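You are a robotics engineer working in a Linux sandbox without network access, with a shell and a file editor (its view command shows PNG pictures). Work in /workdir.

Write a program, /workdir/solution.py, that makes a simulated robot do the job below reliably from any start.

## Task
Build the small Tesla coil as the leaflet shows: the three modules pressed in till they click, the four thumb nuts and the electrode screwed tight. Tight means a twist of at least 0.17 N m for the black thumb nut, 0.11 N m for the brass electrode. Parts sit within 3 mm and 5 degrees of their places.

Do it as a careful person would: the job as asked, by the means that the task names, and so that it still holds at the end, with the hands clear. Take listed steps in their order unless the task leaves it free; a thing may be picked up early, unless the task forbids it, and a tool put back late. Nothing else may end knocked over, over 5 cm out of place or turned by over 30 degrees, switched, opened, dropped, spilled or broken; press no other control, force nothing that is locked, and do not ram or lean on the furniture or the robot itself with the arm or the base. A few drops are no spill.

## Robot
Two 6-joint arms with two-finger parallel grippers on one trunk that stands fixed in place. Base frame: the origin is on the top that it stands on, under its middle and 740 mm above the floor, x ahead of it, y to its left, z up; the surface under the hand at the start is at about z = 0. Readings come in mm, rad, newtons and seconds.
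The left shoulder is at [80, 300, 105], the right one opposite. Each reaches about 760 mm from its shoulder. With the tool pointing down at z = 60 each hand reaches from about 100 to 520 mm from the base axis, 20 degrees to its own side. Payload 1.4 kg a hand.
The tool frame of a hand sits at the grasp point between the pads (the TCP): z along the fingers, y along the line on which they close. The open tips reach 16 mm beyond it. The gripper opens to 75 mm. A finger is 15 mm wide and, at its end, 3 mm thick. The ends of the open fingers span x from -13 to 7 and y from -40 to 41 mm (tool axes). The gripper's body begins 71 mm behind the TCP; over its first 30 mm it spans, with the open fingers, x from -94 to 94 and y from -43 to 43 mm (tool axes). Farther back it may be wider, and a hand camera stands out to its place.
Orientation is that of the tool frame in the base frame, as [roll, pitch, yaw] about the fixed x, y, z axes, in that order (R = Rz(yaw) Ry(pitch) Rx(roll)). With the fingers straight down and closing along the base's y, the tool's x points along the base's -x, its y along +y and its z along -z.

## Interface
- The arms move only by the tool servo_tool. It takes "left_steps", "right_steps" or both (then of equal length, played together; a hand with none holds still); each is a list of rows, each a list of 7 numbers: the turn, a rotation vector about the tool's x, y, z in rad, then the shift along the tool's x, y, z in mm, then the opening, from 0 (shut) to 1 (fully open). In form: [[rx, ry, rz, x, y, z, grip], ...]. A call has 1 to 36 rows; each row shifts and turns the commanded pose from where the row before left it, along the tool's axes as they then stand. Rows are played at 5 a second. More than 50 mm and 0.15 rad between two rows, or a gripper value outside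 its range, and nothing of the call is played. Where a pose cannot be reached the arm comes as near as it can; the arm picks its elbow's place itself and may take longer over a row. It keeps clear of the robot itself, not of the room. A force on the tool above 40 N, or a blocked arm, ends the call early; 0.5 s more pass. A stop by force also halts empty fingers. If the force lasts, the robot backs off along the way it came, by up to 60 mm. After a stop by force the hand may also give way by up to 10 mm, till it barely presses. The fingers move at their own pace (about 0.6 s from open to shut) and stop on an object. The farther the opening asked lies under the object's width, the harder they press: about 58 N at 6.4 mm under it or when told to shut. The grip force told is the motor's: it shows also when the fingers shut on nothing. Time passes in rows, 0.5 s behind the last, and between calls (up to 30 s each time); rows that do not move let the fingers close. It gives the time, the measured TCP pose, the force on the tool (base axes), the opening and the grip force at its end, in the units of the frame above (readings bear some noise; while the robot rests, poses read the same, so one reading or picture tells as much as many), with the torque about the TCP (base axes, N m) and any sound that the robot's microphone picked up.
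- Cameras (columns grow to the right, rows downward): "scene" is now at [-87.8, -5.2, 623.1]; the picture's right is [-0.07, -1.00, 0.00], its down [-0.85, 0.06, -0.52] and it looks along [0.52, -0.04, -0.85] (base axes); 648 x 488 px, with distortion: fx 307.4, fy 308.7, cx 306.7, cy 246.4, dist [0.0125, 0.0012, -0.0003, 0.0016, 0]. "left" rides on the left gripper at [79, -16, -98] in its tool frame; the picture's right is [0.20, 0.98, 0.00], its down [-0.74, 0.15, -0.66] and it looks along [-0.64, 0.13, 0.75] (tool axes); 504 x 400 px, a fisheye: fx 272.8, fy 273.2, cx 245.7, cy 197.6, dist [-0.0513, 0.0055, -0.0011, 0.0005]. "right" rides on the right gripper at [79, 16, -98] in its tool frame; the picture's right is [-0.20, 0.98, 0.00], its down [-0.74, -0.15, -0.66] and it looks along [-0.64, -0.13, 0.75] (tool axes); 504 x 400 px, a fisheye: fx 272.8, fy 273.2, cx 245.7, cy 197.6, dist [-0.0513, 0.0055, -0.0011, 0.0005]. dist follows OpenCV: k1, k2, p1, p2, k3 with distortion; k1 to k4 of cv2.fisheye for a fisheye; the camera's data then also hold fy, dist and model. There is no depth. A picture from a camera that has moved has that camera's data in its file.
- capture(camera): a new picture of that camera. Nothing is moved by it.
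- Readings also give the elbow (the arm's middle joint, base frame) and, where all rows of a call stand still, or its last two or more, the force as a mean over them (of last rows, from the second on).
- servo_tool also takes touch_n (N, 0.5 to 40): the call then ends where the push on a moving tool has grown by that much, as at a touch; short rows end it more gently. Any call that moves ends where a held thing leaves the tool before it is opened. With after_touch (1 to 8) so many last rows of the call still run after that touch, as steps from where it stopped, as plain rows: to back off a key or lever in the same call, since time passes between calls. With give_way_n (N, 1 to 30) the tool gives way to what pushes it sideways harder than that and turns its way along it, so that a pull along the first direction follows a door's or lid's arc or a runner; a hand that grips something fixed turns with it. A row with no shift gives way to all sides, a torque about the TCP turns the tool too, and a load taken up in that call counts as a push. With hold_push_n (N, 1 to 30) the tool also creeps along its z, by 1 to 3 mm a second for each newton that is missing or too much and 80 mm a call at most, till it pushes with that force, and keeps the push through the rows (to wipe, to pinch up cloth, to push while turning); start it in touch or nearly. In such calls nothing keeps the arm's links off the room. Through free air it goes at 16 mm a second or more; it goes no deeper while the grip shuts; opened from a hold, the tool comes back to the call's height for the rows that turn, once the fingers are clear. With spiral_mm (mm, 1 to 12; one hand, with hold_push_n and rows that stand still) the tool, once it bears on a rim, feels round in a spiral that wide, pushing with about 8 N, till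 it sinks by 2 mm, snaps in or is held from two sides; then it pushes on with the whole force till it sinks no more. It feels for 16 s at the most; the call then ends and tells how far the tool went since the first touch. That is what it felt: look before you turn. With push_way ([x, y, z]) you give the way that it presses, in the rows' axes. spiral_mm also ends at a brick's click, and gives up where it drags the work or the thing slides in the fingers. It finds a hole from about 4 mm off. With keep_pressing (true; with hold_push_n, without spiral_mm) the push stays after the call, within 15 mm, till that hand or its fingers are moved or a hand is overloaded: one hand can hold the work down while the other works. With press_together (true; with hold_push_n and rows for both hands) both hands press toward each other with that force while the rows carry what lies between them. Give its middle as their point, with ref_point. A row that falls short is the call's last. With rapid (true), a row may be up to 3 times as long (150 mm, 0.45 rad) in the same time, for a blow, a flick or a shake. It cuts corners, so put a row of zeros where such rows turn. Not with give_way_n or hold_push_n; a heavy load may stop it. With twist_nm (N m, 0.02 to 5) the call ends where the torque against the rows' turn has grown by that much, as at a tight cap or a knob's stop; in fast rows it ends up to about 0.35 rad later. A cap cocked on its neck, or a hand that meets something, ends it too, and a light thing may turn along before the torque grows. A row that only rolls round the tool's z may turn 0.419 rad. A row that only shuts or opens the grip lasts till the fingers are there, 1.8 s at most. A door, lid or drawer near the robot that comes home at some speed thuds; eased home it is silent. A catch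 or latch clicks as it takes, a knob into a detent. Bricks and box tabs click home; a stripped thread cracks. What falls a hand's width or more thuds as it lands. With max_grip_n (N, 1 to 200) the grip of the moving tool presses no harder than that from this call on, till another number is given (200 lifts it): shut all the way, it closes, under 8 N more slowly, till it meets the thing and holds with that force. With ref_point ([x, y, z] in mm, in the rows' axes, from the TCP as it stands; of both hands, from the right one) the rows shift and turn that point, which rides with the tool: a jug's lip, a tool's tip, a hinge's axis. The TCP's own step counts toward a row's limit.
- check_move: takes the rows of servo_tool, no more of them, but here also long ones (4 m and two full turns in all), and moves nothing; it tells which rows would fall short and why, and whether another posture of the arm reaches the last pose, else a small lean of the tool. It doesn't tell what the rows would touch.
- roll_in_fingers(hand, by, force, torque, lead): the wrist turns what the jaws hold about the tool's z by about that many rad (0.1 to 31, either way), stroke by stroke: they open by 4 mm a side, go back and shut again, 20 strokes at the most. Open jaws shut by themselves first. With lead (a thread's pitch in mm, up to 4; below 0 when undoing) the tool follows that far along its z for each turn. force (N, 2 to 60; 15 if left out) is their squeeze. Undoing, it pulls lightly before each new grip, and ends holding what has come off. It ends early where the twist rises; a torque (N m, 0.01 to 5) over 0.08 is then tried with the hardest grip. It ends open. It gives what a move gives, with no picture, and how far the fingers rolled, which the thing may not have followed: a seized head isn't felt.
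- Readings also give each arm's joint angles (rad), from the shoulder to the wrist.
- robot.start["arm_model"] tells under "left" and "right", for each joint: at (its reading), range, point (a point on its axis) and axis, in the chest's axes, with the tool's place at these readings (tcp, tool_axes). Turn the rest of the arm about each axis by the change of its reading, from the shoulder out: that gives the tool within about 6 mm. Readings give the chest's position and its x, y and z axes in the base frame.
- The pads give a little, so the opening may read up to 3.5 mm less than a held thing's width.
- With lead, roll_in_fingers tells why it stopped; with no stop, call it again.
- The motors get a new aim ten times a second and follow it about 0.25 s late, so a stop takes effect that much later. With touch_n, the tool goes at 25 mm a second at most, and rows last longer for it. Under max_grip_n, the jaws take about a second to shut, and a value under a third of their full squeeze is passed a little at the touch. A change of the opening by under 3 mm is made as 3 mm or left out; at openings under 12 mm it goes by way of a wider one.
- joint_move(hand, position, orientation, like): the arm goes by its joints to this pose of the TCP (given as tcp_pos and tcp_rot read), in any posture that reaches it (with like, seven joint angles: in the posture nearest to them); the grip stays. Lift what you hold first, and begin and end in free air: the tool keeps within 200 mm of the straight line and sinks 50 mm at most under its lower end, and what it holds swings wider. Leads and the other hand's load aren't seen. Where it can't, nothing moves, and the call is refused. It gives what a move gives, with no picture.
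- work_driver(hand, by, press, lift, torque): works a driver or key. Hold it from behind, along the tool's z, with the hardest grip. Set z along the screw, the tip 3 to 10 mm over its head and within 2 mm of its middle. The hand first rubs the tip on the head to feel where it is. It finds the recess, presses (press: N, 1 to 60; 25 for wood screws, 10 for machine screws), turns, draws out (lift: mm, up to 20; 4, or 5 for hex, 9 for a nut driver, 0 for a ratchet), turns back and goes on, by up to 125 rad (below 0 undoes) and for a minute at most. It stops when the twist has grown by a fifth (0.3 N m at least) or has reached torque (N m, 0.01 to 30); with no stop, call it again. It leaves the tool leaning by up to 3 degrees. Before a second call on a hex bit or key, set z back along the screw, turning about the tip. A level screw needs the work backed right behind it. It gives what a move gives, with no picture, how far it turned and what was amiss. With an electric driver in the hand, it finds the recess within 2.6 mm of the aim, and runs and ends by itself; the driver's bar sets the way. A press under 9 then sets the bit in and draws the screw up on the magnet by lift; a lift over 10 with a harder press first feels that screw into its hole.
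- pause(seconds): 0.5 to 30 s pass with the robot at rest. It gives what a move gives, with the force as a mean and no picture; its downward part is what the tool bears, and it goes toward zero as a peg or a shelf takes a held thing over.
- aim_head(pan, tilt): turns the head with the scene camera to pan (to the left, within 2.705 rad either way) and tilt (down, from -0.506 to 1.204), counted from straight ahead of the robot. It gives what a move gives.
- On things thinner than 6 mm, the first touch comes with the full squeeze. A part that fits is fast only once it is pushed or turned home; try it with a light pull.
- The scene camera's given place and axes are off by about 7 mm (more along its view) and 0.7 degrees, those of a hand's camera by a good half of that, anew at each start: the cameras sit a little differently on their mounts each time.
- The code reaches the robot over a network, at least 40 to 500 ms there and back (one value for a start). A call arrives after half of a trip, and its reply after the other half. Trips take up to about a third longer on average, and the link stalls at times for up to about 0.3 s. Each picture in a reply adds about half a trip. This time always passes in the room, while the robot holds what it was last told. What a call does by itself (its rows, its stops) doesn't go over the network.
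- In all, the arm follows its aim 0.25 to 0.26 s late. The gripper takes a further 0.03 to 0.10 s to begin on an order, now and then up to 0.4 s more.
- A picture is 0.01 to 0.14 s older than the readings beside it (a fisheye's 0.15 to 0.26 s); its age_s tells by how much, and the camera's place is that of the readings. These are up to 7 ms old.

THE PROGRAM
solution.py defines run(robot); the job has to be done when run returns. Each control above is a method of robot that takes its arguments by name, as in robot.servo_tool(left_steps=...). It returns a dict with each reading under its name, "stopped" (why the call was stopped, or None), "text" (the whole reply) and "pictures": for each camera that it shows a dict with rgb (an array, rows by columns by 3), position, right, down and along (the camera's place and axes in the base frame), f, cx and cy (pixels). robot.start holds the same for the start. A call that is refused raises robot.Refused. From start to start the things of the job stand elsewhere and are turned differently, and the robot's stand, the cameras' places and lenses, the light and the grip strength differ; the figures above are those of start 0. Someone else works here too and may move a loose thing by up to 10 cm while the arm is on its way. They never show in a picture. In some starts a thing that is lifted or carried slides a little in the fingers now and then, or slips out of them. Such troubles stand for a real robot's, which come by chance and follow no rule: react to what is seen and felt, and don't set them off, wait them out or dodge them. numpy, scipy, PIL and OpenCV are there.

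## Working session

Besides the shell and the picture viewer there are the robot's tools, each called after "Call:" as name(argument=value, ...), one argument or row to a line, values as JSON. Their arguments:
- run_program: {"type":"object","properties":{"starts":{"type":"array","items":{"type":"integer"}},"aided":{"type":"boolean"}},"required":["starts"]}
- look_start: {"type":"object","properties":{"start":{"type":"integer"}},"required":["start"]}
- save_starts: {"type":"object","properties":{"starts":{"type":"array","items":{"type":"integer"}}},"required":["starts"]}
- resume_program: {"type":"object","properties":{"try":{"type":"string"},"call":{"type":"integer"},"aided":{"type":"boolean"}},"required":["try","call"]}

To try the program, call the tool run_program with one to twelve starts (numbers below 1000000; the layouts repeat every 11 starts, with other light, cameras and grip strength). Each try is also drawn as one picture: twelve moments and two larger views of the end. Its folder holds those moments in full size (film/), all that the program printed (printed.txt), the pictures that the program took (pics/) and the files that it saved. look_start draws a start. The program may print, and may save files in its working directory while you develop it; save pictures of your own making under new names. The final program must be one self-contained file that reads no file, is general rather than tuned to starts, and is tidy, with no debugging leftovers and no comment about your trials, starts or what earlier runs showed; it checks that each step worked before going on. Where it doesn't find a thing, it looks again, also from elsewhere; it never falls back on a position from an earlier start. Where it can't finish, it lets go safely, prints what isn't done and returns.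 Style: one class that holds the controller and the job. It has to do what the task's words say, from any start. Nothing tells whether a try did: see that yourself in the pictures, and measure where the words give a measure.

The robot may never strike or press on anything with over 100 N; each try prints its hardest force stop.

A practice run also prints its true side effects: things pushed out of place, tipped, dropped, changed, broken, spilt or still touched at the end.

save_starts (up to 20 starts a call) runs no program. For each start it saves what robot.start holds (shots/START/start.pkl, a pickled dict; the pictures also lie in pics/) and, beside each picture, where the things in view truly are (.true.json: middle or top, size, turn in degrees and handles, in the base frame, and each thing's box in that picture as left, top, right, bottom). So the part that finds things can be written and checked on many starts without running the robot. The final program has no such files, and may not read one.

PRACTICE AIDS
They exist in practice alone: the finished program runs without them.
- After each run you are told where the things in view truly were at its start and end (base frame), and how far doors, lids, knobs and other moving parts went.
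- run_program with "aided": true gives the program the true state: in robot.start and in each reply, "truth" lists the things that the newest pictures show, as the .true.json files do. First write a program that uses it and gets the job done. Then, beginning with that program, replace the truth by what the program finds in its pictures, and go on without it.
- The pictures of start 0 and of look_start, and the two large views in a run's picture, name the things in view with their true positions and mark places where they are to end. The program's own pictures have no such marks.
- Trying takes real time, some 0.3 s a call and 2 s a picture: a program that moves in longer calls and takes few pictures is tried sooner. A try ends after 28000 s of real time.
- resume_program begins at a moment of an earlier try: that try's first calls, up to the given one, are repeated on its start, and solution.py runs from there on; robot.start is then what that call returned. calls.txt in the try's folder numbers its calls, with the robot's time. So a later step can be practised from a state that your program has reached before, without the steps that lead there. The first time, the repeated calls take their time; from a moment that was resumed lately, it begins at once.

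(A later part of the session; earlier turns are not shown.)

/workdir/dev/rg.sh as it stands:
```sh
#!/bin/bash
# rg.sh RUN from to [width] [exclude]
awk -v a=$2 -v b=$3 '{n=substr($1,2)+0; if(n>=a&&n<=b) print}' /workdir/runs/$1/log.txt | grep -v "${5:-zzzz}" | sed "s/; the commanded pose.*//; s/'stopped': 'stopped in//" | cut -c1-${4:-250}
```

View /workdir/v/a.png

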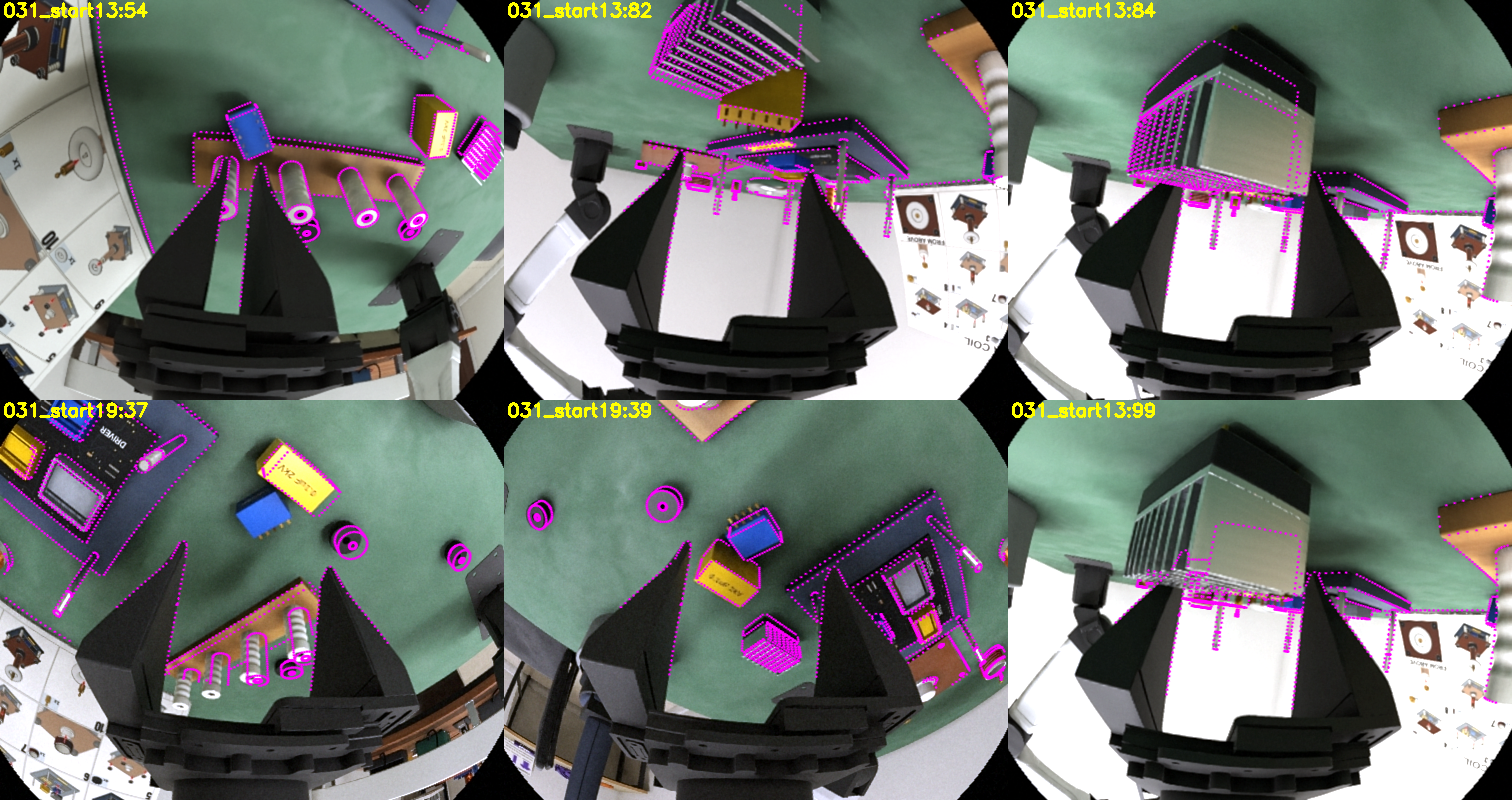

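```bash
cd /workdir; bash dev/rg.sh 031_start18 543 606 230 "LOOK scene"
```

```text
#543 t1516 servo l 4  d [-0.9 -0.5 43.3][0.3 0.4 -0.2] miss [-0.9 -0.5 -1.0] F [-0 2 -3] M [-0.04 -0.02 -0.07] w 35.7 g 0.0 {'e, trunk or arm so far': '39 N', 'stops so far': '12, the hardest at 42 N'}
#544 t1516 LOOK left collar : lef m0.92 f0.00 n146 s0.1 [0.0 0.0 0.0][0.0 -0.0 -0.0] | col m0.65 f0.82 n110 s0.7 [0.5 -0.2 0.5][0.0 -0.0 0.0] | dec m0.75 f0.92 n29 s0.5 [-0.3 0.3 -0.1][0.0 0.0 0.0] | sec m0.67 f0.93 n120 s0.7 [0.0
#544 t1516 ===== fill 14 collar [0.1 -0.0 0.9] real 44.8min [([267.0, 124.0, 199.0], -81.0, {'tilt': 0, 'foot_top_z': [193.0, 205.0]})]
#545 t1516 PLAN toroid ('right', '3.2', 'lean', 22, 'w', 28, '[18 41 62 75 -19 22]', '[59 16 55 84 -5 96]') 1.0s
#546 t1522 servo l 14  d [11.4 184.2 162.6][-11.0 -32.2 40.6] miss [-0.6 0.6 -1.6] F [-1 3 -3] M [-0.03 0.00 -0.06] w 35.7 g 0.0 {'e, trunk or arm so far': '39 N', 'stops so far': '12, the hardest at 42 N'}
#547 t1529 servo r 28  d [148.5 186.4 -366.3][19.4 84.1 10.4] miss [1.7 -2.3 2.0] F [-0 -2 2] M [-0.04 -0.01 0.02] w 41.1 g 0.0 {'e, trunk or arm so far': '39 N', 'stops so far': '12, the hardest at 42 N'}
#548 t1529 LOOK right toroid : rig m0.65 f0.00 n141 s0.3 [0.0 -0.0 -0.0][0.0 -0.0 0.0] | tor m0.53 f0.77 n82 s1.0 [0.8 3.1 -0.1][0.0 -0.0 -0.0] | tor~W m0.53 f0.77 n82 s0.3 [1.0 3.2 -0.3][-0.0 -0.0 -0.0] | ele m0.49 f0.81 n88 s1.2
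#549 t1531 servo r 2 {'touch_n': 15} d [-1.9 4.7 -16.1][-0.2 0.9 -0.4] miss [-1.1 -1.0 0.3] F [1 -0 2] M [-0.04 0.04 0.04] w 41.1 g 0.1 {'e, trunk or arm so far': '39 N', 'stops so far': '12, the hardest at 42 N'}
#550 t1531 LOOK right toroid : rig m0.56 f0.00 n141 s0.2 [0.0 -0.0 -0.0][0.0 0.0 0.0] | tor!NO m0.17 f0.72 n91 s0.9 [-0.2 0.9 0.2][0.0 -0.0 0.0] | tor~W m0.58 f0.79 n89 s0.7 [-1.8 8.7 -0.3][-0.0 -0.0 0.0] | ele m0.49 f0.82 n90 s1.
#551 t1534 servo r 3 {'touch_n': 15} d [-1.5 10.7 -31.0][0.4 0.0 0.3] miss [-0.7 0.5 0.6] F [1 -0 4] M [-0.08 0.02 0.00] w 41.1 g 0.8 {'e, trunk or arm so far': '39 N', 'stops so far': '12, the hardest at 42 N'}
#552 t1534 LOOK right toroid : rig m0.34 f0.00 n141 s0.4 [0.0 0.0 0.0][0.0 0.0 0.0] | tor m0.48 f0.80 n110 s3.8 [-0.9 2.8 0.8][0.0 -0.0 -0.0] | tor~W m0.52 f0.85 n106 s0.7 [0.2 5.1 -0.4][-0.0 0.0 -0.0] | ele m0.48 f0.81 n102 s1.3 
#553 t1535 servo r 1 {'touch_n': 15} d [-1.1 2.1 0.0][0.4 -0.0 -0.0] miss [-0.8 0.1 -0.4] F [5 0 4] M [-0.05 -0.02 0.00] w 41.1 g 0.9 {'e, trunk or arm so far': '39 N', 'stops so far': '12, the hardest at 42 N'}
#554 t1536 servo r 1 {'max_grip_n': 200} d [-0.3 2.5 1.7][0.9 -0.2 0.0] miss [-0.3 2.5 1.7] F [4 -0 6] M [-0.03 -0.06 0.03] w 32.6 g 54.0 {'e, trunk or arm so far': '39 N', 'stops so far': '12, the hardest at 42 N'}
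#554 t1536 Setback: the fingers missed the toroid.
#555 t1538 servo r 3  d [1.7 0.3 18.3][-0.5 0.0 0.1] miss [1.9 0.6 -6.8] F [1 0 -2] M [0.07 -0.01 0.05] w 46.6 g 0.1 {'e, trunk or arm so far': '39 N', 'stops so far': '12, the hardest at 42 N'}
#556 t1545 servo r 27  d [-147.0 -205.4 394.8][-20.7 -84.8 -11.1] miss [-4.8 1.6 0.9] F [-0 -1 2] M [0.02 0.05 0.04] w 46.6 g 0.1 {'e, trunk or arm so far': '39 N', 'stops so far': '12, the hardest at 42 N'}
#557 t1545 SEARCH missing [] found [('toroid', '[412 -69 -0]')]
#558 t1545 PLAN toroid ('right', '3.2', 'lean', 22, 'w', 28, '[20 37 67 71 -19 25]', '[59 16 55 84 -4 96]') 1.0s
#559 t1553 servo r 26  d [139.2 196.6 -364.9][20.7 83.0 9.6] miss [4.8 -2.3 4.3] F [-0 -1 0] M [0.00 -0.01 0.01] w 40.8 g 0.1 {'e, trunk or arm so far': '39 N', 'stops so far': '12, the hardest at 42 N'}
#560 t1553 LOOK right toroid : rig m0.64 f0.00 n142 s0.4 [0.0 -0.0 -0.0][0.0 0.0 0.0] | tor m0.52 f0.76 n82 s1.6 [2.8 4.8 -0.2][-0.0 0.0 -0.0] | tor~W m0.52 f0.76 n83 s0.5 [2.8 4.9 -0.4][-0.0 0.0 -0.0] | ele m0.54 f0.83 n92 s1.0 [
#561 t1556 servo r 2 {'touch_n': 15} d [-4.9 8.4 -18.8][0.1 1.7 -0.2] miss [-2.8 0.9 0.0] F [0 -2 2] M [-0.06 0.05 0.02] w 40.8 g 0.1 {'e, trunk or arm so far': '39 N', 'stops so far': '12, the hardest at 42 N'}
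#562 t1557 servo r 1 {'touch_n': 15} d [3.3 -0.6 -1.3][0.4 -0.5 -0.4] miss [0.5 0.4 -1.3] F [-4 -0 0] M [-0.06 -0.01 -0.01] w 40.8 g 0.0 {'e, trunk or arm so far': '39 N', 'stops so far': '12, the hardest at 42 N'}
#563 t1557 LOOK right toroid : rig m0.52 f0.00 n143 s0.3 [0.0 -0.0 -0.0][0.0 -0.0 0.0] | tor!NO m0.11 f0.59 n91 s0.4 [-0.1 -0.4 -0.1][-0.0 0.0 -0.0] | tor~W m0.55 f0.81 n84 s1.5 [10.7 18.8 -0.1][0.0 -0.0 0.0] | ele m0.48 f0.82 n10
#563 t1557 Setback: the toroid has been moved.
#564 t1559 servo r 3  d [0.5 0.0 21.6][0.0 0.2 0.0] miss [0.7 0.3 -3.4] F [-3 -1 -2] M [-0.02 -0.06 0.02] w 40.8 g 0.1 {'e, trunk or arm so far': '39 N', 'stops so far': '12, the hardest at 42 N'}
#565 t1559 PLAN toroid ('right', '3.2', 'lean', 22, 'w', 28, '[22 42 60 73 -19 28]', '[59 16 55 84 -4 96]') 1.0s
#566 t1562 servo r 2  d [8.9 19.2 -2.6][0.4 -0.5 0.2] miss [0.4 0.2 3.2] F [-6 -2 -2] M [-0.03 -0.05 0.02] w 40.8 g 0.0 {'e, trunk or arm so far': '39 N', 'stops so far': '12, the hardest at 42 N'}
#567 t1562 LOOK right toroid : rig m0.63 f0.00 n143 s0.4 [0.0 -0.0 -0.0][0.0 0.0 0.0] | tor m0.53 f0.79 n82 s0.6 [-0.9 1.7 -0.1][0.0 0.0 0.0] | tor~W m0.52 f0.79 n83 s0.2 [-0.9 1.8 -0.1][0.0 -0.0 0.0] | ele m0.50 f0.80 n100 s0.9 [
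#568 t1564 servo r 2 {'touch_n': 15} d [-2.9 1.5 -16.5][-0.1 0.4 0.1] miss [-1.7 -0.3 1.1] F [-0 0 2] M [0.01 0.00 -0.06] w 40.8 g 0.0 {'e, trunk or arm so far': '39 N', 'stops so far': '12, the hardest at 42 N'}
#569 t1564 LOOK right toroid : rig m0.55 f0.00 n143 s0.3 [0.0 -0.0 0.0][0.0 0.0 0.0] | tor m0.52 f0.78 n88 s0.8 [0.7 0.5 0.0][0.0 -0.0 0.0] | tor~W m0.52 f0.79 n88 s0.3 [1.3 0.7 -0.2][-0.0 0.0 0.0] | ele m0.52 f0.82 n101 s0.9 [0.3
#570 t1567 servo r 3 {'touch_n': 15} d [3.9 2.5 -28.8][0.1 -0.0 -0.0] miss [1.3 1.2 3.6] F [-0 -1 8] M [-0.26 -0.09 0.00] w 40.5 g 0.0 {'e, trunk or arm so far': '39 N', 'stops so far': '12, the hardest at 42 N'}
#571 t1568 servo r 1 {'touch_n': 15} d [0.0 0.0 -0.8][0.3 -0.4 -0.5] miss [1.4 1.3 2.7] F [6 -0 12] M [-0.46 -0.12 0.05] w 40.5 g 0.0 {'e, trunk or arm so far': '39 N', 'stops so far': '12, the hardest at 42 N'}
#572 t1569 servo r 1 {'touch_n': 15} d [-0.8 0.0 -0.7][0.1 -0.0 0.0] miss [0.6 1.3 2.0] F [4 -2 14] M [-0.46 -0.17 0.01] w 40.5 g 0.1 {'e, trunk or arm so far': '39 N', 'stops so far': '12, the hardest at 42 N'}
#573 t1569 LOOK right toroid : rig m0.46 f0.00 n142 s0.4 [0.0 -0.0 -0.0][0.0 0.0 0.0] | tor m0.48 f0.81 n107 s2.5 [-1.9 0.5 -0.4][-0.0 0.0 -0.0] | tor~W m0.53 f0.81 n108 s0.9 [-2.8 1.3 -0.6][-0.1 0.0 0.0] | ele m0.50 f0.77 n51 s0.
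#574 t1571 servo r 1 {'touch_n': 15} d [-0.7 -0.2 -0.6][-0.1 0.0 0.0] miss [1.7 0.6 1.8] F [2 -4 14] M [-0.42 -0.17 0.02] w 40.5 g 0.1 {'e, trunk or arm so far': '39 N', 'stops so far': '12, the hardest at 42 N'}
#575 t1572 servo r 1 {'touch_n': 15} d [-0.6 0.0 -0.7][-0.3 0.1 0.2] miss [1.1 0.6 1.0] F [-1 -3 17] M [-0.43 -0.23 0.00] w 40.5 g 0.0 {'e, trunk or arm so far': '39 N', 'stops so far': '12, the hardest at 42 N'}
#576 t1573 servo r 1 {'touch_n': 15} d [-0.7 0.0 0.0][0.1 -0.1 -0.0] miss [0.5 0.6 1.0] F [4 -3 20] M [-0.59 -0.27 0.03] w 40.1 g 0.0 {'e, trunk or arm so far': '39 N', 'stops so far': '12, the hardest at 42 N'}
#577 t1574 servo r 1 {'max_grip_n': 200} d [-2.3 1.1 -0.4][0.4 0.3 0.5] miss [-2.3 1.1 -0.4] F [2 -3 16] M [0.03 -0.24 -0.05] w 30.9 g 53.7 {'e, trunk or arm so far': '39 N', 'stops so far': '12, the hardest at 42 N'}
#577 t1574 Setback: the fingers missed the toroid.
#578 t1576 servo r 3  d [-3.2 -4.9 12.9][-2.2 0.5 0.2] miss [-3.1 -4.6 -12.2] F [-5 -2 -2] M [0.04 -0.01 -0.05] w 44.9 g 0.0 {'e, trunk or arm so far': '39 N', 'stops so far': '12, the hardest at 42 N'}
#579 t1582 servo r 28  d [-133.4 -223.7 398.6][-19.7 -84.0 -7.8] miss [1.0 2.9 -2.0] F [-2 -2 3] M [-0.03 0.12 0.04] w 44.9 g 0.1 {'e, trunk or arm so far': '39 N', 'stops so far': '12, the hardest at 42 N'}
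#580 t1582 SEARCH missing [] found [('toroid', '[416 -43 -0]')]
#581 t1582 PLAN toroid ('right', '3.2', 'lean', 22, 'w', 28, '[23 40 63 72 -19 29]', '[59 16 55 84 -4 96]') 1.1s
#582 t1592 servo r 28  d [139.7 223.3 -360.3][20.8 81.8 8.8] miss [8.8 -3.0 6.0] F [2 0 1] M [-0.08 -0.04 0.01] w 41.1 g 0.0 {'heard': 'thud', 'e, trunk or arm so far': '39 N', 'stops so far': '12, the hardest at 42 N'}
#583 t1592 LOOK right toroid : rig m0.72 f0.00 n141 s0.3 [0.0 -0.0 -0.0][0.0 0.0 0.0] | tor m0.56 f0.87 n82 s1.2 [3.4 2.2 0.2][-0.0 -0.0 -0.0] | tor~W m0.57 f0.87 n82 s0.3 [3.5 2.3 0.0][-0.0 -0.0 -0.0] | ele m0.51 f0.83 n100 s1.1 
#584 t1594 servo r 2 {'touch_n': 15} d [-7.0 5.0 -19.9][-0.1 1.9 -0.2] miss [-1.6 -0.5 0.3] F [-4 -1 -0] M [-0.02 0.00 0.00] w 41.1 g 0.0 {'e, trunk or arm so far': '39 N', 'stops so far': '12, the hardest at 42 N'}
#585 t1594 LOOK right toroid : rig m0.63 f0.00 n141 s0.2 [0.0 -0.0 -0.0][0.0 0.0 0.0] | tor m0.57 f0.86 n89 s0.2 [0.0 -0.1 -0.1][0.0 -0.0 -0.0] | tor~W m0.57 f0.86 n89 s0.1 [0.1 -0.2 -0.1][0.0 -0.0 0.0] | ele m0.52 f0.83 n106 s0.6
#586 t1597 servo r 3 {'touch_n': 15} d [2.0 0.7 -30.2][0.3 -0.1 -0.3] miss [0.3 -0.1 1.4] F [-2 0 1] M [-0.07 0.01 0.00] w 41.1 g 0.0 {'e, trunk or arm so far': '39 N', 'stops so far': '12, the hardest at 42 N'}
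#587 t1597 LOOK right toroid : rig m0.49 f0.00 n141 s0.3 [0.0 -0.0 -0.0][0.0 0.0 0.0] | tor m0.57 f0.81 n106 s1.8 [0.6 -1.2 0.4][0.0 -0.0 0.0] | tor~W m0.57 f0.81 n106 s0.2 [1.2 -1.1 0.1][0.0 -0.0 0.0] | ele m0.53 f0.80 n64 s1.4 [
#588 t1599 servo r 1 {'touch_n': 15} d [-0.5 -0.1 -1.3][0.5 -0.2 0.1] miss [-0.7 1.2 -0.5] F [5 2 4] M [-0.15 0.07 -0.03] w 40.8 g 0.1 {'e, trunk or arm so far': '39 N', 'stops so far': '12, the hardest at 42 N'}
#589 t1600 servo r 1 {'touch_n': 15} d [0.8 -0.1 0.3][-0.0 -0.2 0.3] miss [0.1 1.1 -0.2] F [-4 -1 -0] M [0.02 0.06 0.02] w 41.1 g 0.1 {'e, trunk or arm so far': '39 N', 'stops so far': '12, the hardest at 42 N'}
#590 t1601 servo r 1 {'max_grip_n': 200} d [-0.4 1.8 1.7][0.7 -0.2 0.4] miss [-0.4 1.8 1.7] F [-2 -0 2] M [0.05 0.00 0.04] w 27.9 g 54.4 {'e, trunk or arm so far': '39 N', 'stops so far': '12, the hardest at 42 N'}
#591 t1602 servo r 3  d [1.3 -2.6 39.7][-0.9 -0.2 0.0] miss [1.6 -2.2 -5.4] F [1 -1 -3] M [0.04 0.00 -0.04] w 27.9 g 53.5 {'e, trunk or arm so far': '39 N', 'stops so far': '12, the hardest at 42 N'}
#591 t1602 DROP toroid row 6
#592 t1607 servo r 10  d [-41.8 97.8 109.5][5.3 -4.3 -14.0] miss [0.4 2.0 0.8] F [-2 -1 -2] M [0.01 -0.05 0.00] w 0.0 g 41.4 {'heard': 'thud', 'e, trunk or arm so far': '39 N', 'stops so far': '12, the hardest at 42 N'}
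#592 t1607 Setback: the toroid slipped out of the fingers.
#592 t1607 GIVE UP 15
#593 t1608 servo r 3  d [0.4 -1.5 26.0][0.1 -0.3 -0.1] miss [0.5 -1.2 1.2] F [-5 -3 -4] M [0.03 -0.05 -0.04] w 13.9 g 0.0 {'e, trunk or arm so far': '39 N', 'stops so far': '12, the hardest at 42 N'}
#594 t1608 PLAN electrode ('left', '2.1', 'lean', 40, 'w', 18, '[-60 42 62 36 -6 -6]', '[-40 -23 90 74 -1 -1]') 0.5s
#595 t1614 servo r 18  d [-96.8 -325.3 235.0][-34.9 -75.1 -3.2] miss [-0.6 1.7 -1.9] F [-1 1 3] M [0.01 0.06 0.00] w 13.9 g 0.0 {'e, trunk or arm so far': '39 N', 'stops so far': '12, the hardest at 42 N'}
#596 t1621 servo l 30  d [65.4 -486.8 -332.8][16.8 33.7 -53.0] miss [-0.8 2.3 0.4] F [-1 -0 0] M [0.04 0.07 -0.04] w 39.8 g 0.1 {'e, trunk or arm so far': '39 N', 'stops so far': '12, the hardest at 42 N'}
#597 t1621 LOOK left electrode : lef m0.86 f0.00 n141 s0.5 [-0.0 -0.0 0.0][0.0 0.0 -0.0] | ele m0.62 f0.83 n113 s1.1 [2.3 -2.8 0.0][-0.1 -0.0 0.0]
#598 t1623 servo l 2 {'touch_n': 15} d [2.6 -6.4 -15.1][0.1 0.1 -0.1] miss [-0.5 -1.3 -0.7] F [-4 6 -1] M [0.05 0.03 -0.06] w 39.8 g 0.1 {'e, trunk or arm so far': '39 N', 'stops so far': '12, the hardest at 42 N'}
#599 t1623 LOOK left electrode : lef m0.86 f0.00 n142 s0.5 [-0.0 -0.0 0.0][0.0 0.0 -0.0] | ele m0.60 f0.83 n113 s0.8 [-0.8 -0.1 -0.1][-0.0 -0.0 0.0]
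#600 t1626 servo l 3 {'touch_n': 15} d [1.4 0.1 -38.4][-0.8 -0.0 0.3] miss [1.6 -0.8 0.6] F [0 -0 2] M [0.09 0.03 0.00] w 39.8 g 0.0 {'e, trunk or arm so far': '39 N', 'stops so far': '12, the hardest at 42 N'}
#601 t1627 servo l 1 {'touch_n': 15} d [-1.5 -0.2 -0.7][0.2 -0.0 -0.0] miss [0.2 -1.0 -0.1] F [-1 2 -0] M [-0.02 -0.01 0.01] w 39.8 g 0.2 {'e, trunk or arm so far': '39 N', 'stops so far': '12, the hardest at 42 N'}
#602 t1627 LOOK left electrode : lef m0.85 f0.00 n141 s0.4 [0.0 -0.0 0.0][0.0 0.0 -0.0] | ele m0.53 f0.79 n102 s0.7 [0.1 0.1 0.4][-0.0 -0.0 0.0] | ele~W m0.54 f0.79 n101 s0.4 [0.4 -0.2 0.3][-0.0 -0.0 0.0]
#603 t1628 servo l 1 {'touch_n': 15} d [-0.7 1.6 -1.6][0.2 0.2 -0.0] miss [-0.6 0.4 -2.2] F [2 -4 -0] M [0.00 0.01 -0.01] w 39.8 g 0.0 {'e, trunk or arm so far': '39 N', 'stops so far': '12, the hardest at 42 N'}
#604 t1630 servo l 1 {'max_grip_n': 200} d [-0.1 -0.1 0.1][0.0 -0.0 -0.1] miss [-0.1 -0.1 0.1] F [-0 1 0] M [-0.06 -0.06 0.00] w 16.7 g 54.4 {'e, trunk or arm so far': '39 N', 'stops so far': '12, the hardest at 42 N'}
#605 t1631 servo l 3  d [-0.6 1.0 51.4][0.4 0.2 0.0] miss [-0.5 0.5 -2.2] F [-0 1 -2] M [-0.04 -0.06 0.01] w 16.7 g 54.2 {'e, trunk or arm so far': '39 N', 'stops so far': '12, the hardest at 42 N'}
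#605 t1631 DROP electrode row 5
#606 t1634 servo l 9  d [-8.3 153.8 151.4][-3.0 -2.0 6.9] miss [1.5 1.0 1.4] F [0 -0 1] M [-0.02 0.02 -0.01] w 0.0 g 41.3 {'heard': 'thud', 'e, trunk or arm so far': '39 N', 'stops so far': '12, the hardest at 42 N'}
#606 t1634 Setback: the electrode slipped out of the fingers.
```

```bash
cd /workdir; bash dev/rg.sh 031_start18 135 236 150 "LOOK\|servo . [1-5] " | head -70; grep -h "DROP\|RECOG\|=====" runs/031_start1[589]/log.txt | cut -c1-170
```

```text
#135 t353 servo l 15  d [-6.2 -256.2 80.1][0.2 -6.4 -37.4] miss [-0.8 -0.1 0.8] F [1 0 -0] M [-0.03 -0.06 -0.02] w 0.0 g 41.3 {'heard': 'thud'}
#135 t353 Setback: the nut 3 slipped out of the fingers.
#137 t358 servo l 15  d [-104.8 144.3 261.3][-14.3 -48.7 29.4] miss [1.2 0.4 1.1] F [0 0 -1] M [-0.04 -0.02 -0.02] w 13.9 g 0.0 
#138 t358 SEARCH missing ['nut 3'] found []
#139 t362 servo l 8  d [-52.3 -147.1 -1.9][-0.2 -0.1 -40.4] miss [-2.4 -2.1 -0.8] F [-0 1 -1] M [0.02 0.06 -0.02] w 13.9 g 0.2 
#140 t364 servo r 8  d [-54.9 141.7 3.1][0.5 -0.3 40.8] miss [0.0 -0.9 1.4] F [1 -2 -3] M [0.07 -0.05 0.02] w 75.1 g 0.0 
#142 t367 servo l 8  d [52.2 147.1 0.1][-0.5 0.2 40.7] miss [1.2 0.2 -0.7] F [-0 -1 2] M [0.01 0.03 0.05] w 13.9 g 0.1 
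#143 t373 servo r 24  d [1.9 157.9 -355.2][-38.1 14.9 46.6] miss [-1.9 -2.0 -1.4] F [1 1 2] M [-0.07 0.05 -0.04] w 75.1 g 0.0 
#144 t373 RECOG nut 3 [230 39 21] lost 4s TRUE [([409.0, 186.0, 7.0], 0), ([340.0, 439.0, 7.0], 0), ([258.0, 438.0, 7.0], 0), ([177.0, 429.0, 7.0], 0)
#145 t386 servo r 36  d [382.5 -441.8 -9.3][2.1 -0.8 -88.6] miss [4.8 8.6 -1.9] F [-8 4 0] M [-0.30 -0.04 -0.18] w 74.8 g 0.1 
#147 t389 servo r 12  d [16.7 29.8 4.7][2.6 -3.7 -60.7] miss [1.1 -3.7 0.3] F [-10 -0 -1] M [0.06 -0.06 0.04] w 75.1 g 0.0 
#148 t389 RECOG nut 3 [639 -454 7] lost 4s TRUE [([409.0, 186.0, 7.0], 0), ([340.0, 439.0, 7.0], 0), ([258.0, 438.0, 7.0], 0), ([177.0, 429.0, 7.0], 0
#148 t389 SEARCH missing ['nut 3'] found []
#150 t401 servo r 20  d [-375.1 65.6 356.2][-22.9 -28.0 45.1] miss [-0.3 -1.6 -1.9] F [-0 -0 1] M [0.02 0.03 -0.03] w 75.1 g 0.0 
#153 t411 servo r 34  d [35.0 337.4 -350.7][-31.3 32.8 97.3] miss [-2.6 0.7 0.3] F [-2 -3 -1] M [-0.02 0.03 -0.05] w 75.1 g 0.1 
#154 t411 RECOG nut 3 [289 28 20] lost 3s TRUE [([409.0, 186.0, 7.0], 0), ([340.0, 439.0, 7.0], 0), ([258.0, 438.0, 7.0], 0), ([177.0, 429.0, 7.0], 0)
#154 t411 SEARCH missing ['nut 3'] found []
#155 t422 servo r 30  d [-1.6 -289.8 357.9][35.0 -28.8 -84.7] miss [3.8 0.1 1.0] F [0 -2 1] M [-0.02 0.00 0.05] w 75.1 g 0.0 
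#156 t427 servo l 23  d [-67.6 -188.9 -261.4][33.4 70.9 -42.4] miss [3.6 -1.2 1.8] F [1 0 1] M [0.02 0.03 -0.01] w 13.9 g 0.0 
#157 t427 SEARCH missing ['nut 3'] found []
#158 t431 servo l 11  d [80.4 190.2 -4.3][0.1 0.7 51.8] miss [-2.0 0.2 -2.6] F [-0 -1 -1] M [0.01 0.03 0.05] w 13.9 g 0.0 
#159 t431 SEARCH missing ['nut 3'] found []
#160 t435 servo l 10  d [-92.2 182.7 2.1][0.4 -0.2 50.8] miss [0.4 -1.2 0.5] F [-0 -1 -0] M [0.00 -0.03 0.00] w 13.9 g 0.1 
#164 t445 servo l 24  d [0.4 2.1 2.0][-1.9 -0.4 -88.9] miss [-0.3 0.4 0.4] F [-0 0 2] M [0.02 0.01 0.04] w 13.9 g 0.1 
#165 t445 RECOG nut 3 [180 416 7] lost 5s TRUE [([409.0, 186.0, 7.0], 0), ([340.0, 439.0, 7.0], 0), ([258.0, 438.0, 7.0], 0)]
#166 t457 servo l 23  d [-179.4 62.6 -0.2][1.7 0.9 118.3] miss [1.1 1.5 0.8] F [2 -2 -1] M [-0.02 -0.02 -0.03] w 13.9 g 0.1 
#168 t462 servo l 20  d [-2.6 -1.8 -3.6][2.3 2.2 90.7] miss [-1.1 1.5 -0.3] F [-1 1 0] M [0.02 -0.01 -0.05] w 13.9 g 0.0 
#169 t462 RECOG nut 3 [-2 485 7] lost 4s TRUE [([409.0, 186.0, 7.0], 0), ([340.0, 439.0, 7.0], 0), ([258.0, 438.0, 7.0], 0), ([177.0, 429.0, 7.0], 0)]
#170 t470 servo l 9  d [69.2 -26.1 2.0][-0.9 -1.4 -59.3] miss [0.5 0.9 0.2] F [0 2 0] M [0.04 -0.03 0.08] w 13.9 g 0.1 
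#172 t480 servo l 29  d [-1.2 0.1 1.2][-1.8 -1.0 -90.7] miss [-0.2 -1.1 0.3] F [0 0 2] M [-0.02 0.03 0.03] w 13.9 g 0.0 
#173 t480 RECOG nut 3 [67 456 7] lost 5s TRUE [([409.0, 186.0, 7.0], 0), ([340.0, 439.0, 7.0], 0), ([258.0, 438.0, 7.0], 0)]
#173 t480 SEARCH missing ['nut 3'] found []
#174 t493 servo l 36  d [143.7 -329.0 66.0][-0.4 -0.2 -148.5] miss [-2.2 0.1 0.8] F [-0 1 -1] M [-0.04 0.00 -0.04] w 13.9 g 0.1 
#175 t495 servo l 6  d [-77.3 -54.0 9.8][0.1 0.2 -24.6] miss [-0.4 -0.0 -0.0] F [-0 3 -2] M [-0.05 -0.02 0.02] w 13.9 g 0.1 
#177 t504 servo l 32  d [159.1 232.9 263.9][-92.2 -33.4 116.1] miss [1.2 -0.8 -0.4] F [-1 0 -3] M [0.02 0.01 -0.02] w 13.9 g 0.1 
#178 t512 servo r 36  d [-228.1 241.1 -372.4][-55.8 10.4 140.3] miss [-0.7 1.1 1.7] F [-2 -2 -0] M [0.00 -0.04 -0.02] w 75.1 g 0.0 
#179 t512 RECOG nut 3 [22 -46 7] lost 3s TRUE [([409.0, 186.0, 7.0], 0), ([340.0, 439.0, 7.0], 0), ([258.0, 438.0, 7.0], 0), ([177.0, 429.0, 7.0], 0)]
#180 t523 servo r 36  d [228.7 -241.4 366.4][55.0 -10.3 -140.5] miss [4.0 -1.1 -4.9] F [0 1 -2] M [0.00 -0.01 -0.03] w 75.1 g 0.1 
#181 t539 servo l 32  d [-324.1 -226.9 -357.3][17.8 31.1 -58.5] miss [2.8 -0.8 -0.7] F [-2 -0 1] M [0.03 -0.07 0.01] w 13.9 g 0.0 
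#182 t539 RECOG nut 3 [-26 43 7] lost 3s TRUE [([409.0, 186.0, 7.0], 0), ([340.0, 439.0, 7.0], 0), ([258.0, 438.0, 7.0], 0)]
#182 t539 SEARCH missing ['nut 3'] found []
#183 t556 servo l 36  d [323.6 276.9 99.5][39.3 21.4 -1.9] miss [-0.6 -1.2 3.7] F [-2 -1 -2] M [0.03 0.00 0.04] w 13.9 g 0.1 
#185 t556 SEARCH missing ['nut 3'] found []
#186 t563 servo l 22  d [4.0 -138.4 -5.4][2.2 -3.4 124.8] miss [-1.0 1.0 -0.3] F [-2 0 -1] M [0.02 0.02 -0.02] w 13.9 g 0.1 
#188 t568 servo l 19  d [-275.4 184.4 -74.8][-1.4 -0.1 88.3] miss [-0.1 -5.2 -1.3] F [-0 2 1] M [0.02 -0.01 0.03] w 13.9 g 0.1 
#190 t580 servo l 36  d [-5.6 11.0 10.5][0.9 -0.5 -90.8] miss [-0.8 2.0 1.4] F [0 0 1] M [-0.05 0.00 -0.04] w 13.9 g 0.0 
#192 t581 RECOG nut 3 [18 431 7] lost 6s TRUE [([409.0, 186.0, 7.0], 0), ([340.0, 439.0, 7.0], 0), ([258.0, 438.0, 7.0], 0), ([177.0, 429.0, 7.0], 0)]
#193 t594 servo l 24  d [-21.8 20.1 -3.4][1.9 2.9 90.5] miss [0.7 -0.8 -0.5] F [0 1 2] M [-0.02 -0.01 -0.04] w 13.9 g 0.0 
#195 t601 servo l 20  d [-2.5 2.6 2.6][-2.1 -2.5 -89.4] miss [-1.1 0.8 0.6] F [-1 0 2] M [-0.01 0.02 0.06] w 13.9 g 0.0 
#196 t601 RECOG nut 3 [-7 455 7] lost 5s TRUE [([409.0, 186.0, 7.0], 0), ([340.0, 439.0, 7.0], 0), ([258.0, 438.0, 7.0], 0), ([177.0, 429.0, 7.0], 0)]
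#196 t601 SEARCH missing ['nut 3'] found []
#197 t611 servo l 18  d [153.7 70.8 70.9][3.1 1.5 76.5] miss [0.1 -0.6 -0.5] F [-1 -3 -3] M [0.04 0.00 -0.03] w 13.9 g 0.2 
#199 t615 servo l 10  d [-69.2 75.4 -72.1][0.5 0.6 43.0] miss [0.1 -0.4 1.4] F [0 1 2] M [0.00 -0.07 -0.04] w 13.9 g 0.1 
#201 t622 servo l 26  d [1.1 -0.4 -0.6][-5.1 -2.5 -179.4] miss [0.6 -2.1 -1.5] F [-1 0 0] M [0.01 0.02 0.04] w 13.9 g 0.0 
#202 t622 RECOG nut 3 [79 601 7] lost 5s TRUE [([409.0, 186.0, 7.0], 0), ([340.0, 439.0, 7.0], 0), ([258.0, 438.0, 7.0], 0), ([177.0, 429.0, 7.0], 0)]
#202 t622 SEARCH missing ['nut 3'] found []
#203 t635 servo l 34  d [208.8 -293.5 341.1][2.9 -77.4 -0.1] miss [-3.9 0.3 -1.2] F [0 2 -2] M [0.05 0.00 -0.03] w 13.9 g 0.0 
#204 t640 servo r 23  d [-74.2 197.2 -276.3][-36.6 69.0 42.6] miss [0.2 2.2 2.3] F [0 -1 1] M [0.01 -0.02 0.00] w 75.1 g 0.1 
#205 t640 SEARCH missing ['nut 3'] found []
#206 t644 servo r 11  d [100.6 -198.3 -2.0][-0.5 0.3 -50.9] miss [-0.5 0.9 -0.3] F [-2 -0 -1] M [-0.01 0.02 0.03] w 75.1 g 0.0 
#207 t644 SEARCH missing ['nut 3'] found []
#208 t648 servo r 11  d [-30.2 -115.5 1.4][5.2 -1.3 -26.1] miss [64.9 84.1 4.2] F [5 8 1] M [0.06 -0.01 0.09] w 75.1 g 0.0 { row 9 (right hand): the a
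#208 t648 Setback: the right hand did not get through.
#210 t656 servo r 30  d [-128.7 345.4 -40.6][-10.7 -4.7 168.6] miss [18.6 -8.5 -17.2] F [-1 0 0] M [0.00 -0.01 -0.01] w 75.1 g 0.1 {' something, up to
#210 t656 Setback: the right hand did not get through.
#212 t662 servo r 19  d [168.0 -306.1 -3.3][2.5 1.5 -79.1] miss [2.3 0.6 1.9] F [-3 0 -2] M [-0.04 0.00 0.01] w 75.1 g 0.0 {'e, trunk or arm so far': 
#214 t665 servo r 6  d [18.7 -54.6 -32.3][-0.5 0.4 -3.5] miss [1.9 76.5 42.9] F [4 2 3] M [-0.29 0.17 -0.09] w 75.1 g 0.0 { row 5 (right hand): the fo
#214 t665 Setback: the right hand did not get through.
#216 t669 servo r 10  d [74.1 134.3 -62.4][-0.4 0.5 30.3] miss [-2.4 -1.7 2.5] F [-1 0 2] M [0.00 0.06 0.02] w 75.1 g 0.0 {'e, trunk or arm so far': '
#218 t675 servo r 22  d [4.3 0.8 -7.7][6.1 -4.6 -90.1] miss [1.3 0.7 -0.4] F [-4 0 -1] M [-0.04 -0.01 0.02] w 75.1 g 0.0 {'e, trunk or arm so far': '3
#32 t85 ===== fill 3 insulator 4 [-0.1 0.0 -0.1] real 3.1min [([345.0, -228.0, 38.0], -112.0, {'tilt': 0, 'foot_top_z': [14.0, 62.0]})]
#55 t143 ===== fill 4 insulator 3 [-0.2 0.0 0.4] real 5.3min [([327.0, -81.0, 38.0], -98.0, {'tilt': 0, 'foot_top_z': [14.0, 62.0]})]
#78 t203 ===== fill 5 insulator 1 [0.4 -0.0 -0.3] real 7.8min [([229.0, -244.0, 38.0], -137.0, {'tilt': 0, 'foot_top_z': [14.0, 62.0]})]
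#102 t263 ===== fill 6 insulator 2 [-0.3 -0.1 0.7] real 10.4min [([210.0, -96.0, 38.0], -103.0, {'tilt': 0, 'foot_top_z': [14.0, 62.0]})]
#122 t295 ===== fill 7 deck [-0.2 -0.2 0.6] real 11.5min [([277.0, -161.0, 78.0], -83.0, {'tilt': 0, 'foot_top_z': [62.0, 93.0]})]
#134 t309 DROP nut 4 row 6
#142 t339 RECOG nut 4 [402 -68 7] ('[396 -67 7]', 'z', '[0.00 0.00 1.00]') 5s TRUE [([394.0, -70.0, 7.0], 0), ([251.0, 176.0, 7.0], 0), ([358.0, 158.0, 7.0], 0)]
#162 t370 ===== fill 8 nut 4 [0.0 0.0 6.8] real 13.9min [([346.0, -228.0, 79.0], -127.0, {'tilt': 0, 'foot_top_z': [73.0, 86.0]})]
#173 t388 DROP nut 2 row 8
#181 t413 RECOG nut 2 [374 20 7] ('[372 19 7]', 'z', '[0.00 0.00 1.00]') 4s TRUE [([346.0, -228.0, 79.0], 0), ([251.0, 176.0, 7.0], 0), ([371.0, 15.0, 7.0], 0), ([87.0, 9
#201 t453 ===== fill 9 nut 2 [-0.0 -0.0 6.3] real 16.4min [([327.0, -81.0, 79.0], 139.0, {'tilt': 0, 'foot_top_z': [73.0, 86.0]})]
#210 t470 DROP primary row 8
#218 t493 RECOG primary [328 -400 17] ('[342 -418 17]', 'z', '[0.00 0.00 1.00]') 7s TRUE [([338.0, -419.0, 17.0], 0)]
#239 t532 ===== fill 12 primary [-0.0 -0.1 -0.2] real 19.0min [([276.0, -161.0, 84.0], -19.0, {'tilt': 0, 'foot_top_z': [67.0, 101.0]})]
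#249 t549 DROP secondary row 4
#257 t565 RECOG secondary [441 -183 19] ('[442 -148 19]', 'z', '[0.06 1.00 0.00]') 8s TRUE [([439.0, -149.0, 19.0], 90)]
#36 t112 ===== fill 3 insulator 4 [0.4 -0.3 0.6] real 4.0min [([311.0, 42.0, 38.0], -163.0, {'tilt': 0, 'foot_top_z': [14.0, 62.0]})]
#58 t172 ===== fill 4 insulator 3 [0.0 -0.2 -1.1] real 6.3min [([337.0, 188.0, 38.0], -133.0, {'tilt': 0, 'foot_top_z': [14.0, 62.0]})]
#81 t239 ===== fill 5 insulator 1 [0.4 -0.3 0.1] real 9.1min [([195.0, 62.0, 38.0], 144.0, {'tilt': 0, 'foot_top_z': [14.0, 62.0]})]
#103 t299 ===== fill 6 insulator 2 [0.3 -0.1 -0.7] real 11.7min [([221.0, 208.0, 38.0], -133.0, {'tilt': 0, 'foot_top_z': [14.0, 62.0]})]
#125 t334 ===== fill 7 deck [0.0 0.0 0.7] real 12.8min [([267.0, 125.0, 78.0], -100.0, {'tilt': 0, 'foot_top_z': [62.0, 93.0]})]
#134 t348 DROP nut 3 row 11
#144 t373 RECOG nut 3 [230 39 21] lost 4s TRUE [([409.0, 186.0, 7.0], 0), ([340.0, 439.0, 7.0], 0), ([258.0, 438.0, 7.0], 0), ([177.0, 429.0, 7.0], 0)]
#148 t389 RECOG nut 3 [639 -454 7] lost 4s TRUE [([409.0, 186.0, 7.0], 0), ([340.0, 439.0, 7.0], 0), ([258.0, 438.0, 7.0], 0), ([177.0, 429.0, 7.0], 0)]
#154 t411 RECOG nut 3 [289 28 20] lost 3s TRUE [([409.0, 186.0, 7.0], 0), ([340.0, 439.0, 7.0], 0), ([258.0, 438.0, 7.0], 0), ([177.0, 429.0, 7.0], 0)]
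#165 t445 RECOG nut 3 [180 416 7] lost 5s TRUE [([409.0, 186.0, 7.0], 0), ([340.0, 439.0, 7.0], 0), ([258.0, 438.0, 7.0], 0)]
#169 t462 RECOG nut 3 [-2 485 7] lost 4s TRUE [([409.0, 186.0, 7.0], 0), ([340.0, 439.0, 7.0], 0), ([258.0, 438.0, 7.0], 0), ([177.0, 429.0, 7.0], 0)]
#173 t480 RECOG nut 3 [67 456 7] lost 5s TRUE [([409.0, 186.0, 7.0], 0), ([340.0, 439.0, 7.0], 0), ([258.0, 438.0, 7.0], 0)]
#179 t512 RECOG nut 3 [22 -46 7] lost 3s TRUE [([409.0, 186.0, 7.0], 0), ([340.0, 439.0, 7.0], 0), ([258.0, 438.0, 7.0], 0), ([177.0, 429.0, 7.0], 0)]
#182 t539 RECOG nut 3 [-26 43 7] lost 3s TRUE [([409.0, 186.0, 7.0], 0), ([340.0, 439.0, 7.0], 0), ([258.0, 438.0, 7.0], 0)]
#192 t581 RECOG nut 3 [18 431 7] lost 6s TRUE [([409.0, 186.0, 7.0], 0), ([340.0, 439.0, 7.0], 0), ([258.0, 438.0, 7.0], 0), ([177.0, 429.0, 7.0], 0)]
#196 t601 RECOG nut 3 [-7 455 7] lost 5s TRUE [([409.0, 186.0, 7.0], 0), ([340.0, 439.0, 7.0], 0), ([258.0, 438.0, 7.0], 0), ([177.0, 429.0, 7.0], 0)]
#202 t622 RECOG nut 3 [79 601 7] lost 5s TRUE [([409.0, 186.0, 7.0], 0), ([340.0, 439.0, 7.0], 0), ([258.0, 438.0, 7.0], 0), ([177.0, 429.0, 7.0], 0)]
#219 t675 RECOG nut 3 [389 -295 7] lost 4s TRUE [([409.0, 186.0, 7.0], 0), ([340.0, 439.0, 7.0], 0), ([258.0, 438.0, 7.0], 0), ([177.0, 429.0, 7.0], 0)]
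#223 t690 RECOG nut 3 [414 -278 7] lost 5s TRUE [([409.0, 186.0, 7.0], 0), ([340.0, 439.0, 7.0], 0), ([258.0, 438.0, 7.0], 0), ([177.0, 429.0, 7.0], 0)]
#251 t756 ===== fill 8 nut 4 [0.0 0.1 6.7] real 24.0min [([312.0, 42.0, 79.0], 83.0, {'tilt': 0, 'foot_top_z': [73.0, 86.0]})]
#260 t774 DROP nut 2 row 11
#268 t796 RECOG nut 2 [346 301 7] ('[343 301 7]', 'z', '[0.00 0.00 1.00]') 6s TRUE [([409.0, 186.0, 7.0], 0), ([312.0, 42.0, 79.0], 0), ([342.0, 309.0, 7.0], 0), ([177.0,
#270 t807 RECOG nut 3 [414 177 7] ('[409 177 7]', 'z', '[0.00 0.00 1.00]') 3s TRUE [([409.0, 186.0, 7.0], 0), ([312.0, 42.0, 79.0], 0), ([342.0, 309.0, 7.0], 0), ([177.0,
#289 t838 ===== fill 9 nut 3 [-0.1 0.1 6.7] real 26.7min [([338.0, 188.0, 79.0], 76.0, {'tilt': 0, 'foot_top_z': [73.0, 86.0]})]
#299 t858 DROP primary row 7
#307 t882 RECOG primary [396 -140 17] lost 8s TRUE [([418.0, -132.0, 30.0], 41)]
#351 t1016 RECOG primary [396 -140 17] lost 8s TRUE [([418.0, -132.0, 30.0], 41)]
#395 t1148 RECOG primary [396 -140 17] lost 8s TRUE [([418.0, -132.0, 30.0], 41)]
#444 t1284 DROP secondary row 7
#452 t1303 RECOG secondary [423 111 19] lost 8s TRUE [([324.0, 104.0, 139.0], 0)]
#456 t1320 RECOG secondary [389 102 19] lost 7s TRUE [([287.0, 173.0, 86.0], 90)]
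#460 t1335 RECOG secondary [308 104 86] ('[288 167 86]', 'z', '[-0.74 0.67 0.00]') 10s TRUE [([287.0, 173.0, 86.0], 90)]
#502 t1423 ===== fill 13 secondary [0.1 0.0 -0.4] real 42.5min [([267.0, 125.0, 145.0], 75.0, {'tilt': 0, 'foot_top_z': [73.0, 217.0]})]
#512 t1437 DROP collar row 4
#520 t1462 RECOG collar [302 -189 6] ('[300 -189 6]', 'z', '[0.00 0.00 1.00]') 4s TRUE [([309.0, -184.0, 6.0], 0)]
#544 t1516 ===== fill 14 collar [0.1 -0.0 0.9] real 44.8min [([267.0, 124.0, 199.0], -81.0, {'tilt': 0, 'foot_top_z': [193.0, 205.0]})]
#591 t1602 DROP toroid row 6
#605 t1631 DROP electrode row 5
#613 t1654 RECOG electrode [350 -85 9] ('[345 -82 21]', 'z', '[0.00 0.00 1.00]') 4s TRUE []
#636 t1701 ===== fill 16 electrode [0.0 -0.1 3.6] real 49.5min []
#20 t55 DROP driver row 5
#39 t99 RECOG driver [203 -12 10] ('[196 -14 10]', 'z', '[-0.29 -0.96 0.00]') 14s TRUE [([199.0, -9.0, 10.0], 90)]
#53 t161 DROP tank row 8
#61 t185 RECOG tank [291 -20 11] ('[290 -18 11]', 'z', '[0.07 1.00 0.00]') 14s TRUE [([292.0, -21.0, 11.0], 90)]
#105 t285 ===== fill 1 tank [-0.2 -0.4 0.9] real 9.2min [([255.0, -198.0, 35.0], -96.0, {'tilt': 0, 'foot_top_z': [17.0, 52.0]})]
#115 t300 DROP bridge row 4
#124 t331 RECOG bridge [128 -40 15] ('[124 -42 19]', 'z', '[0.00 0.00 1.00]') 36s TRUE [([125.0, -42.0, 17.0], 0)]
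#145 t406 ===== fill 2 bridge [-0.3 -1.0 -0.3] real 13.2min [([261.0, -132.0, 35.0], -96.0, {'tilt': 0, 'foot_top_z': [18.0, 52.0]})]
#154 t418 DROP insulator 3 row 10
#162 t442 RECOG insulator 3 [339 -178 9] ('[338 -178 24]', 'z', '[0.00 0.00 1.00]') 6s TRUE [([253.0, 74.0, 34.0], 0), ([302.0, 66.0, 34.0], 0), ([337.0, -181.0, 24.0], 0
#186 t514 ===== fill 3 insulator 3 [-0.3 -0.1 -1.1] real 16.9min [([293.0, -241.0, 38.0], 130.0, {'tilt': 0, 'foot_top_z': [14.0, 62.0]})]
#208 t568 ===== fill 4 insulator 2 [-0.1 -0.0 0.6] real 19.1min [([309.0, -95.0, 38.0], -96.0, {'tilt': 0, 'foot_top_z': [14.0, 62.0]})]
#217 t579 DROP insulator 1 row 5
#225 t604 RECOG insulator 1 [269 -28 9] ('[265 -29 24]', 'z', '[0.00 0.00 1.00]') 5s TRUE [([266.0, -31.0, 24.0], 0), ([309.0, -95.0, 38.0], 0), ([293.0, -241.0, 38.0], 0
#249 t676 ===== fill 5 insulator 1 [-0.1 -0.0 -0.5] real 23.0min [([176.0, -230.0, 38.0], -168.0, {'tilt': 0, 'foot_top_z': [14.0, 62.0]})]
#259 t696 DROP insulator 4 row 8
#267 t722 RECOG insulator 4 [244 -32 9] ('[252 -18 9]', 'z', '[0.41 0.91 0.00]') 5s TRUE [([176.0, -230.0, 38.0], 0), ([309.0, -95.0, 38.0], 0), ([293.0, -241.0, 38.0], 0
#314 t835 ===== fill 6 insulator 4 [0.1 -0.0 -0.3] real 28.5min [([191.0, -84.0, 38.0], -179.0, {'tilt': 0, 'foot_top_z': [14.0, 62.0]})]
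#323 t848 DROP deck row 4
```

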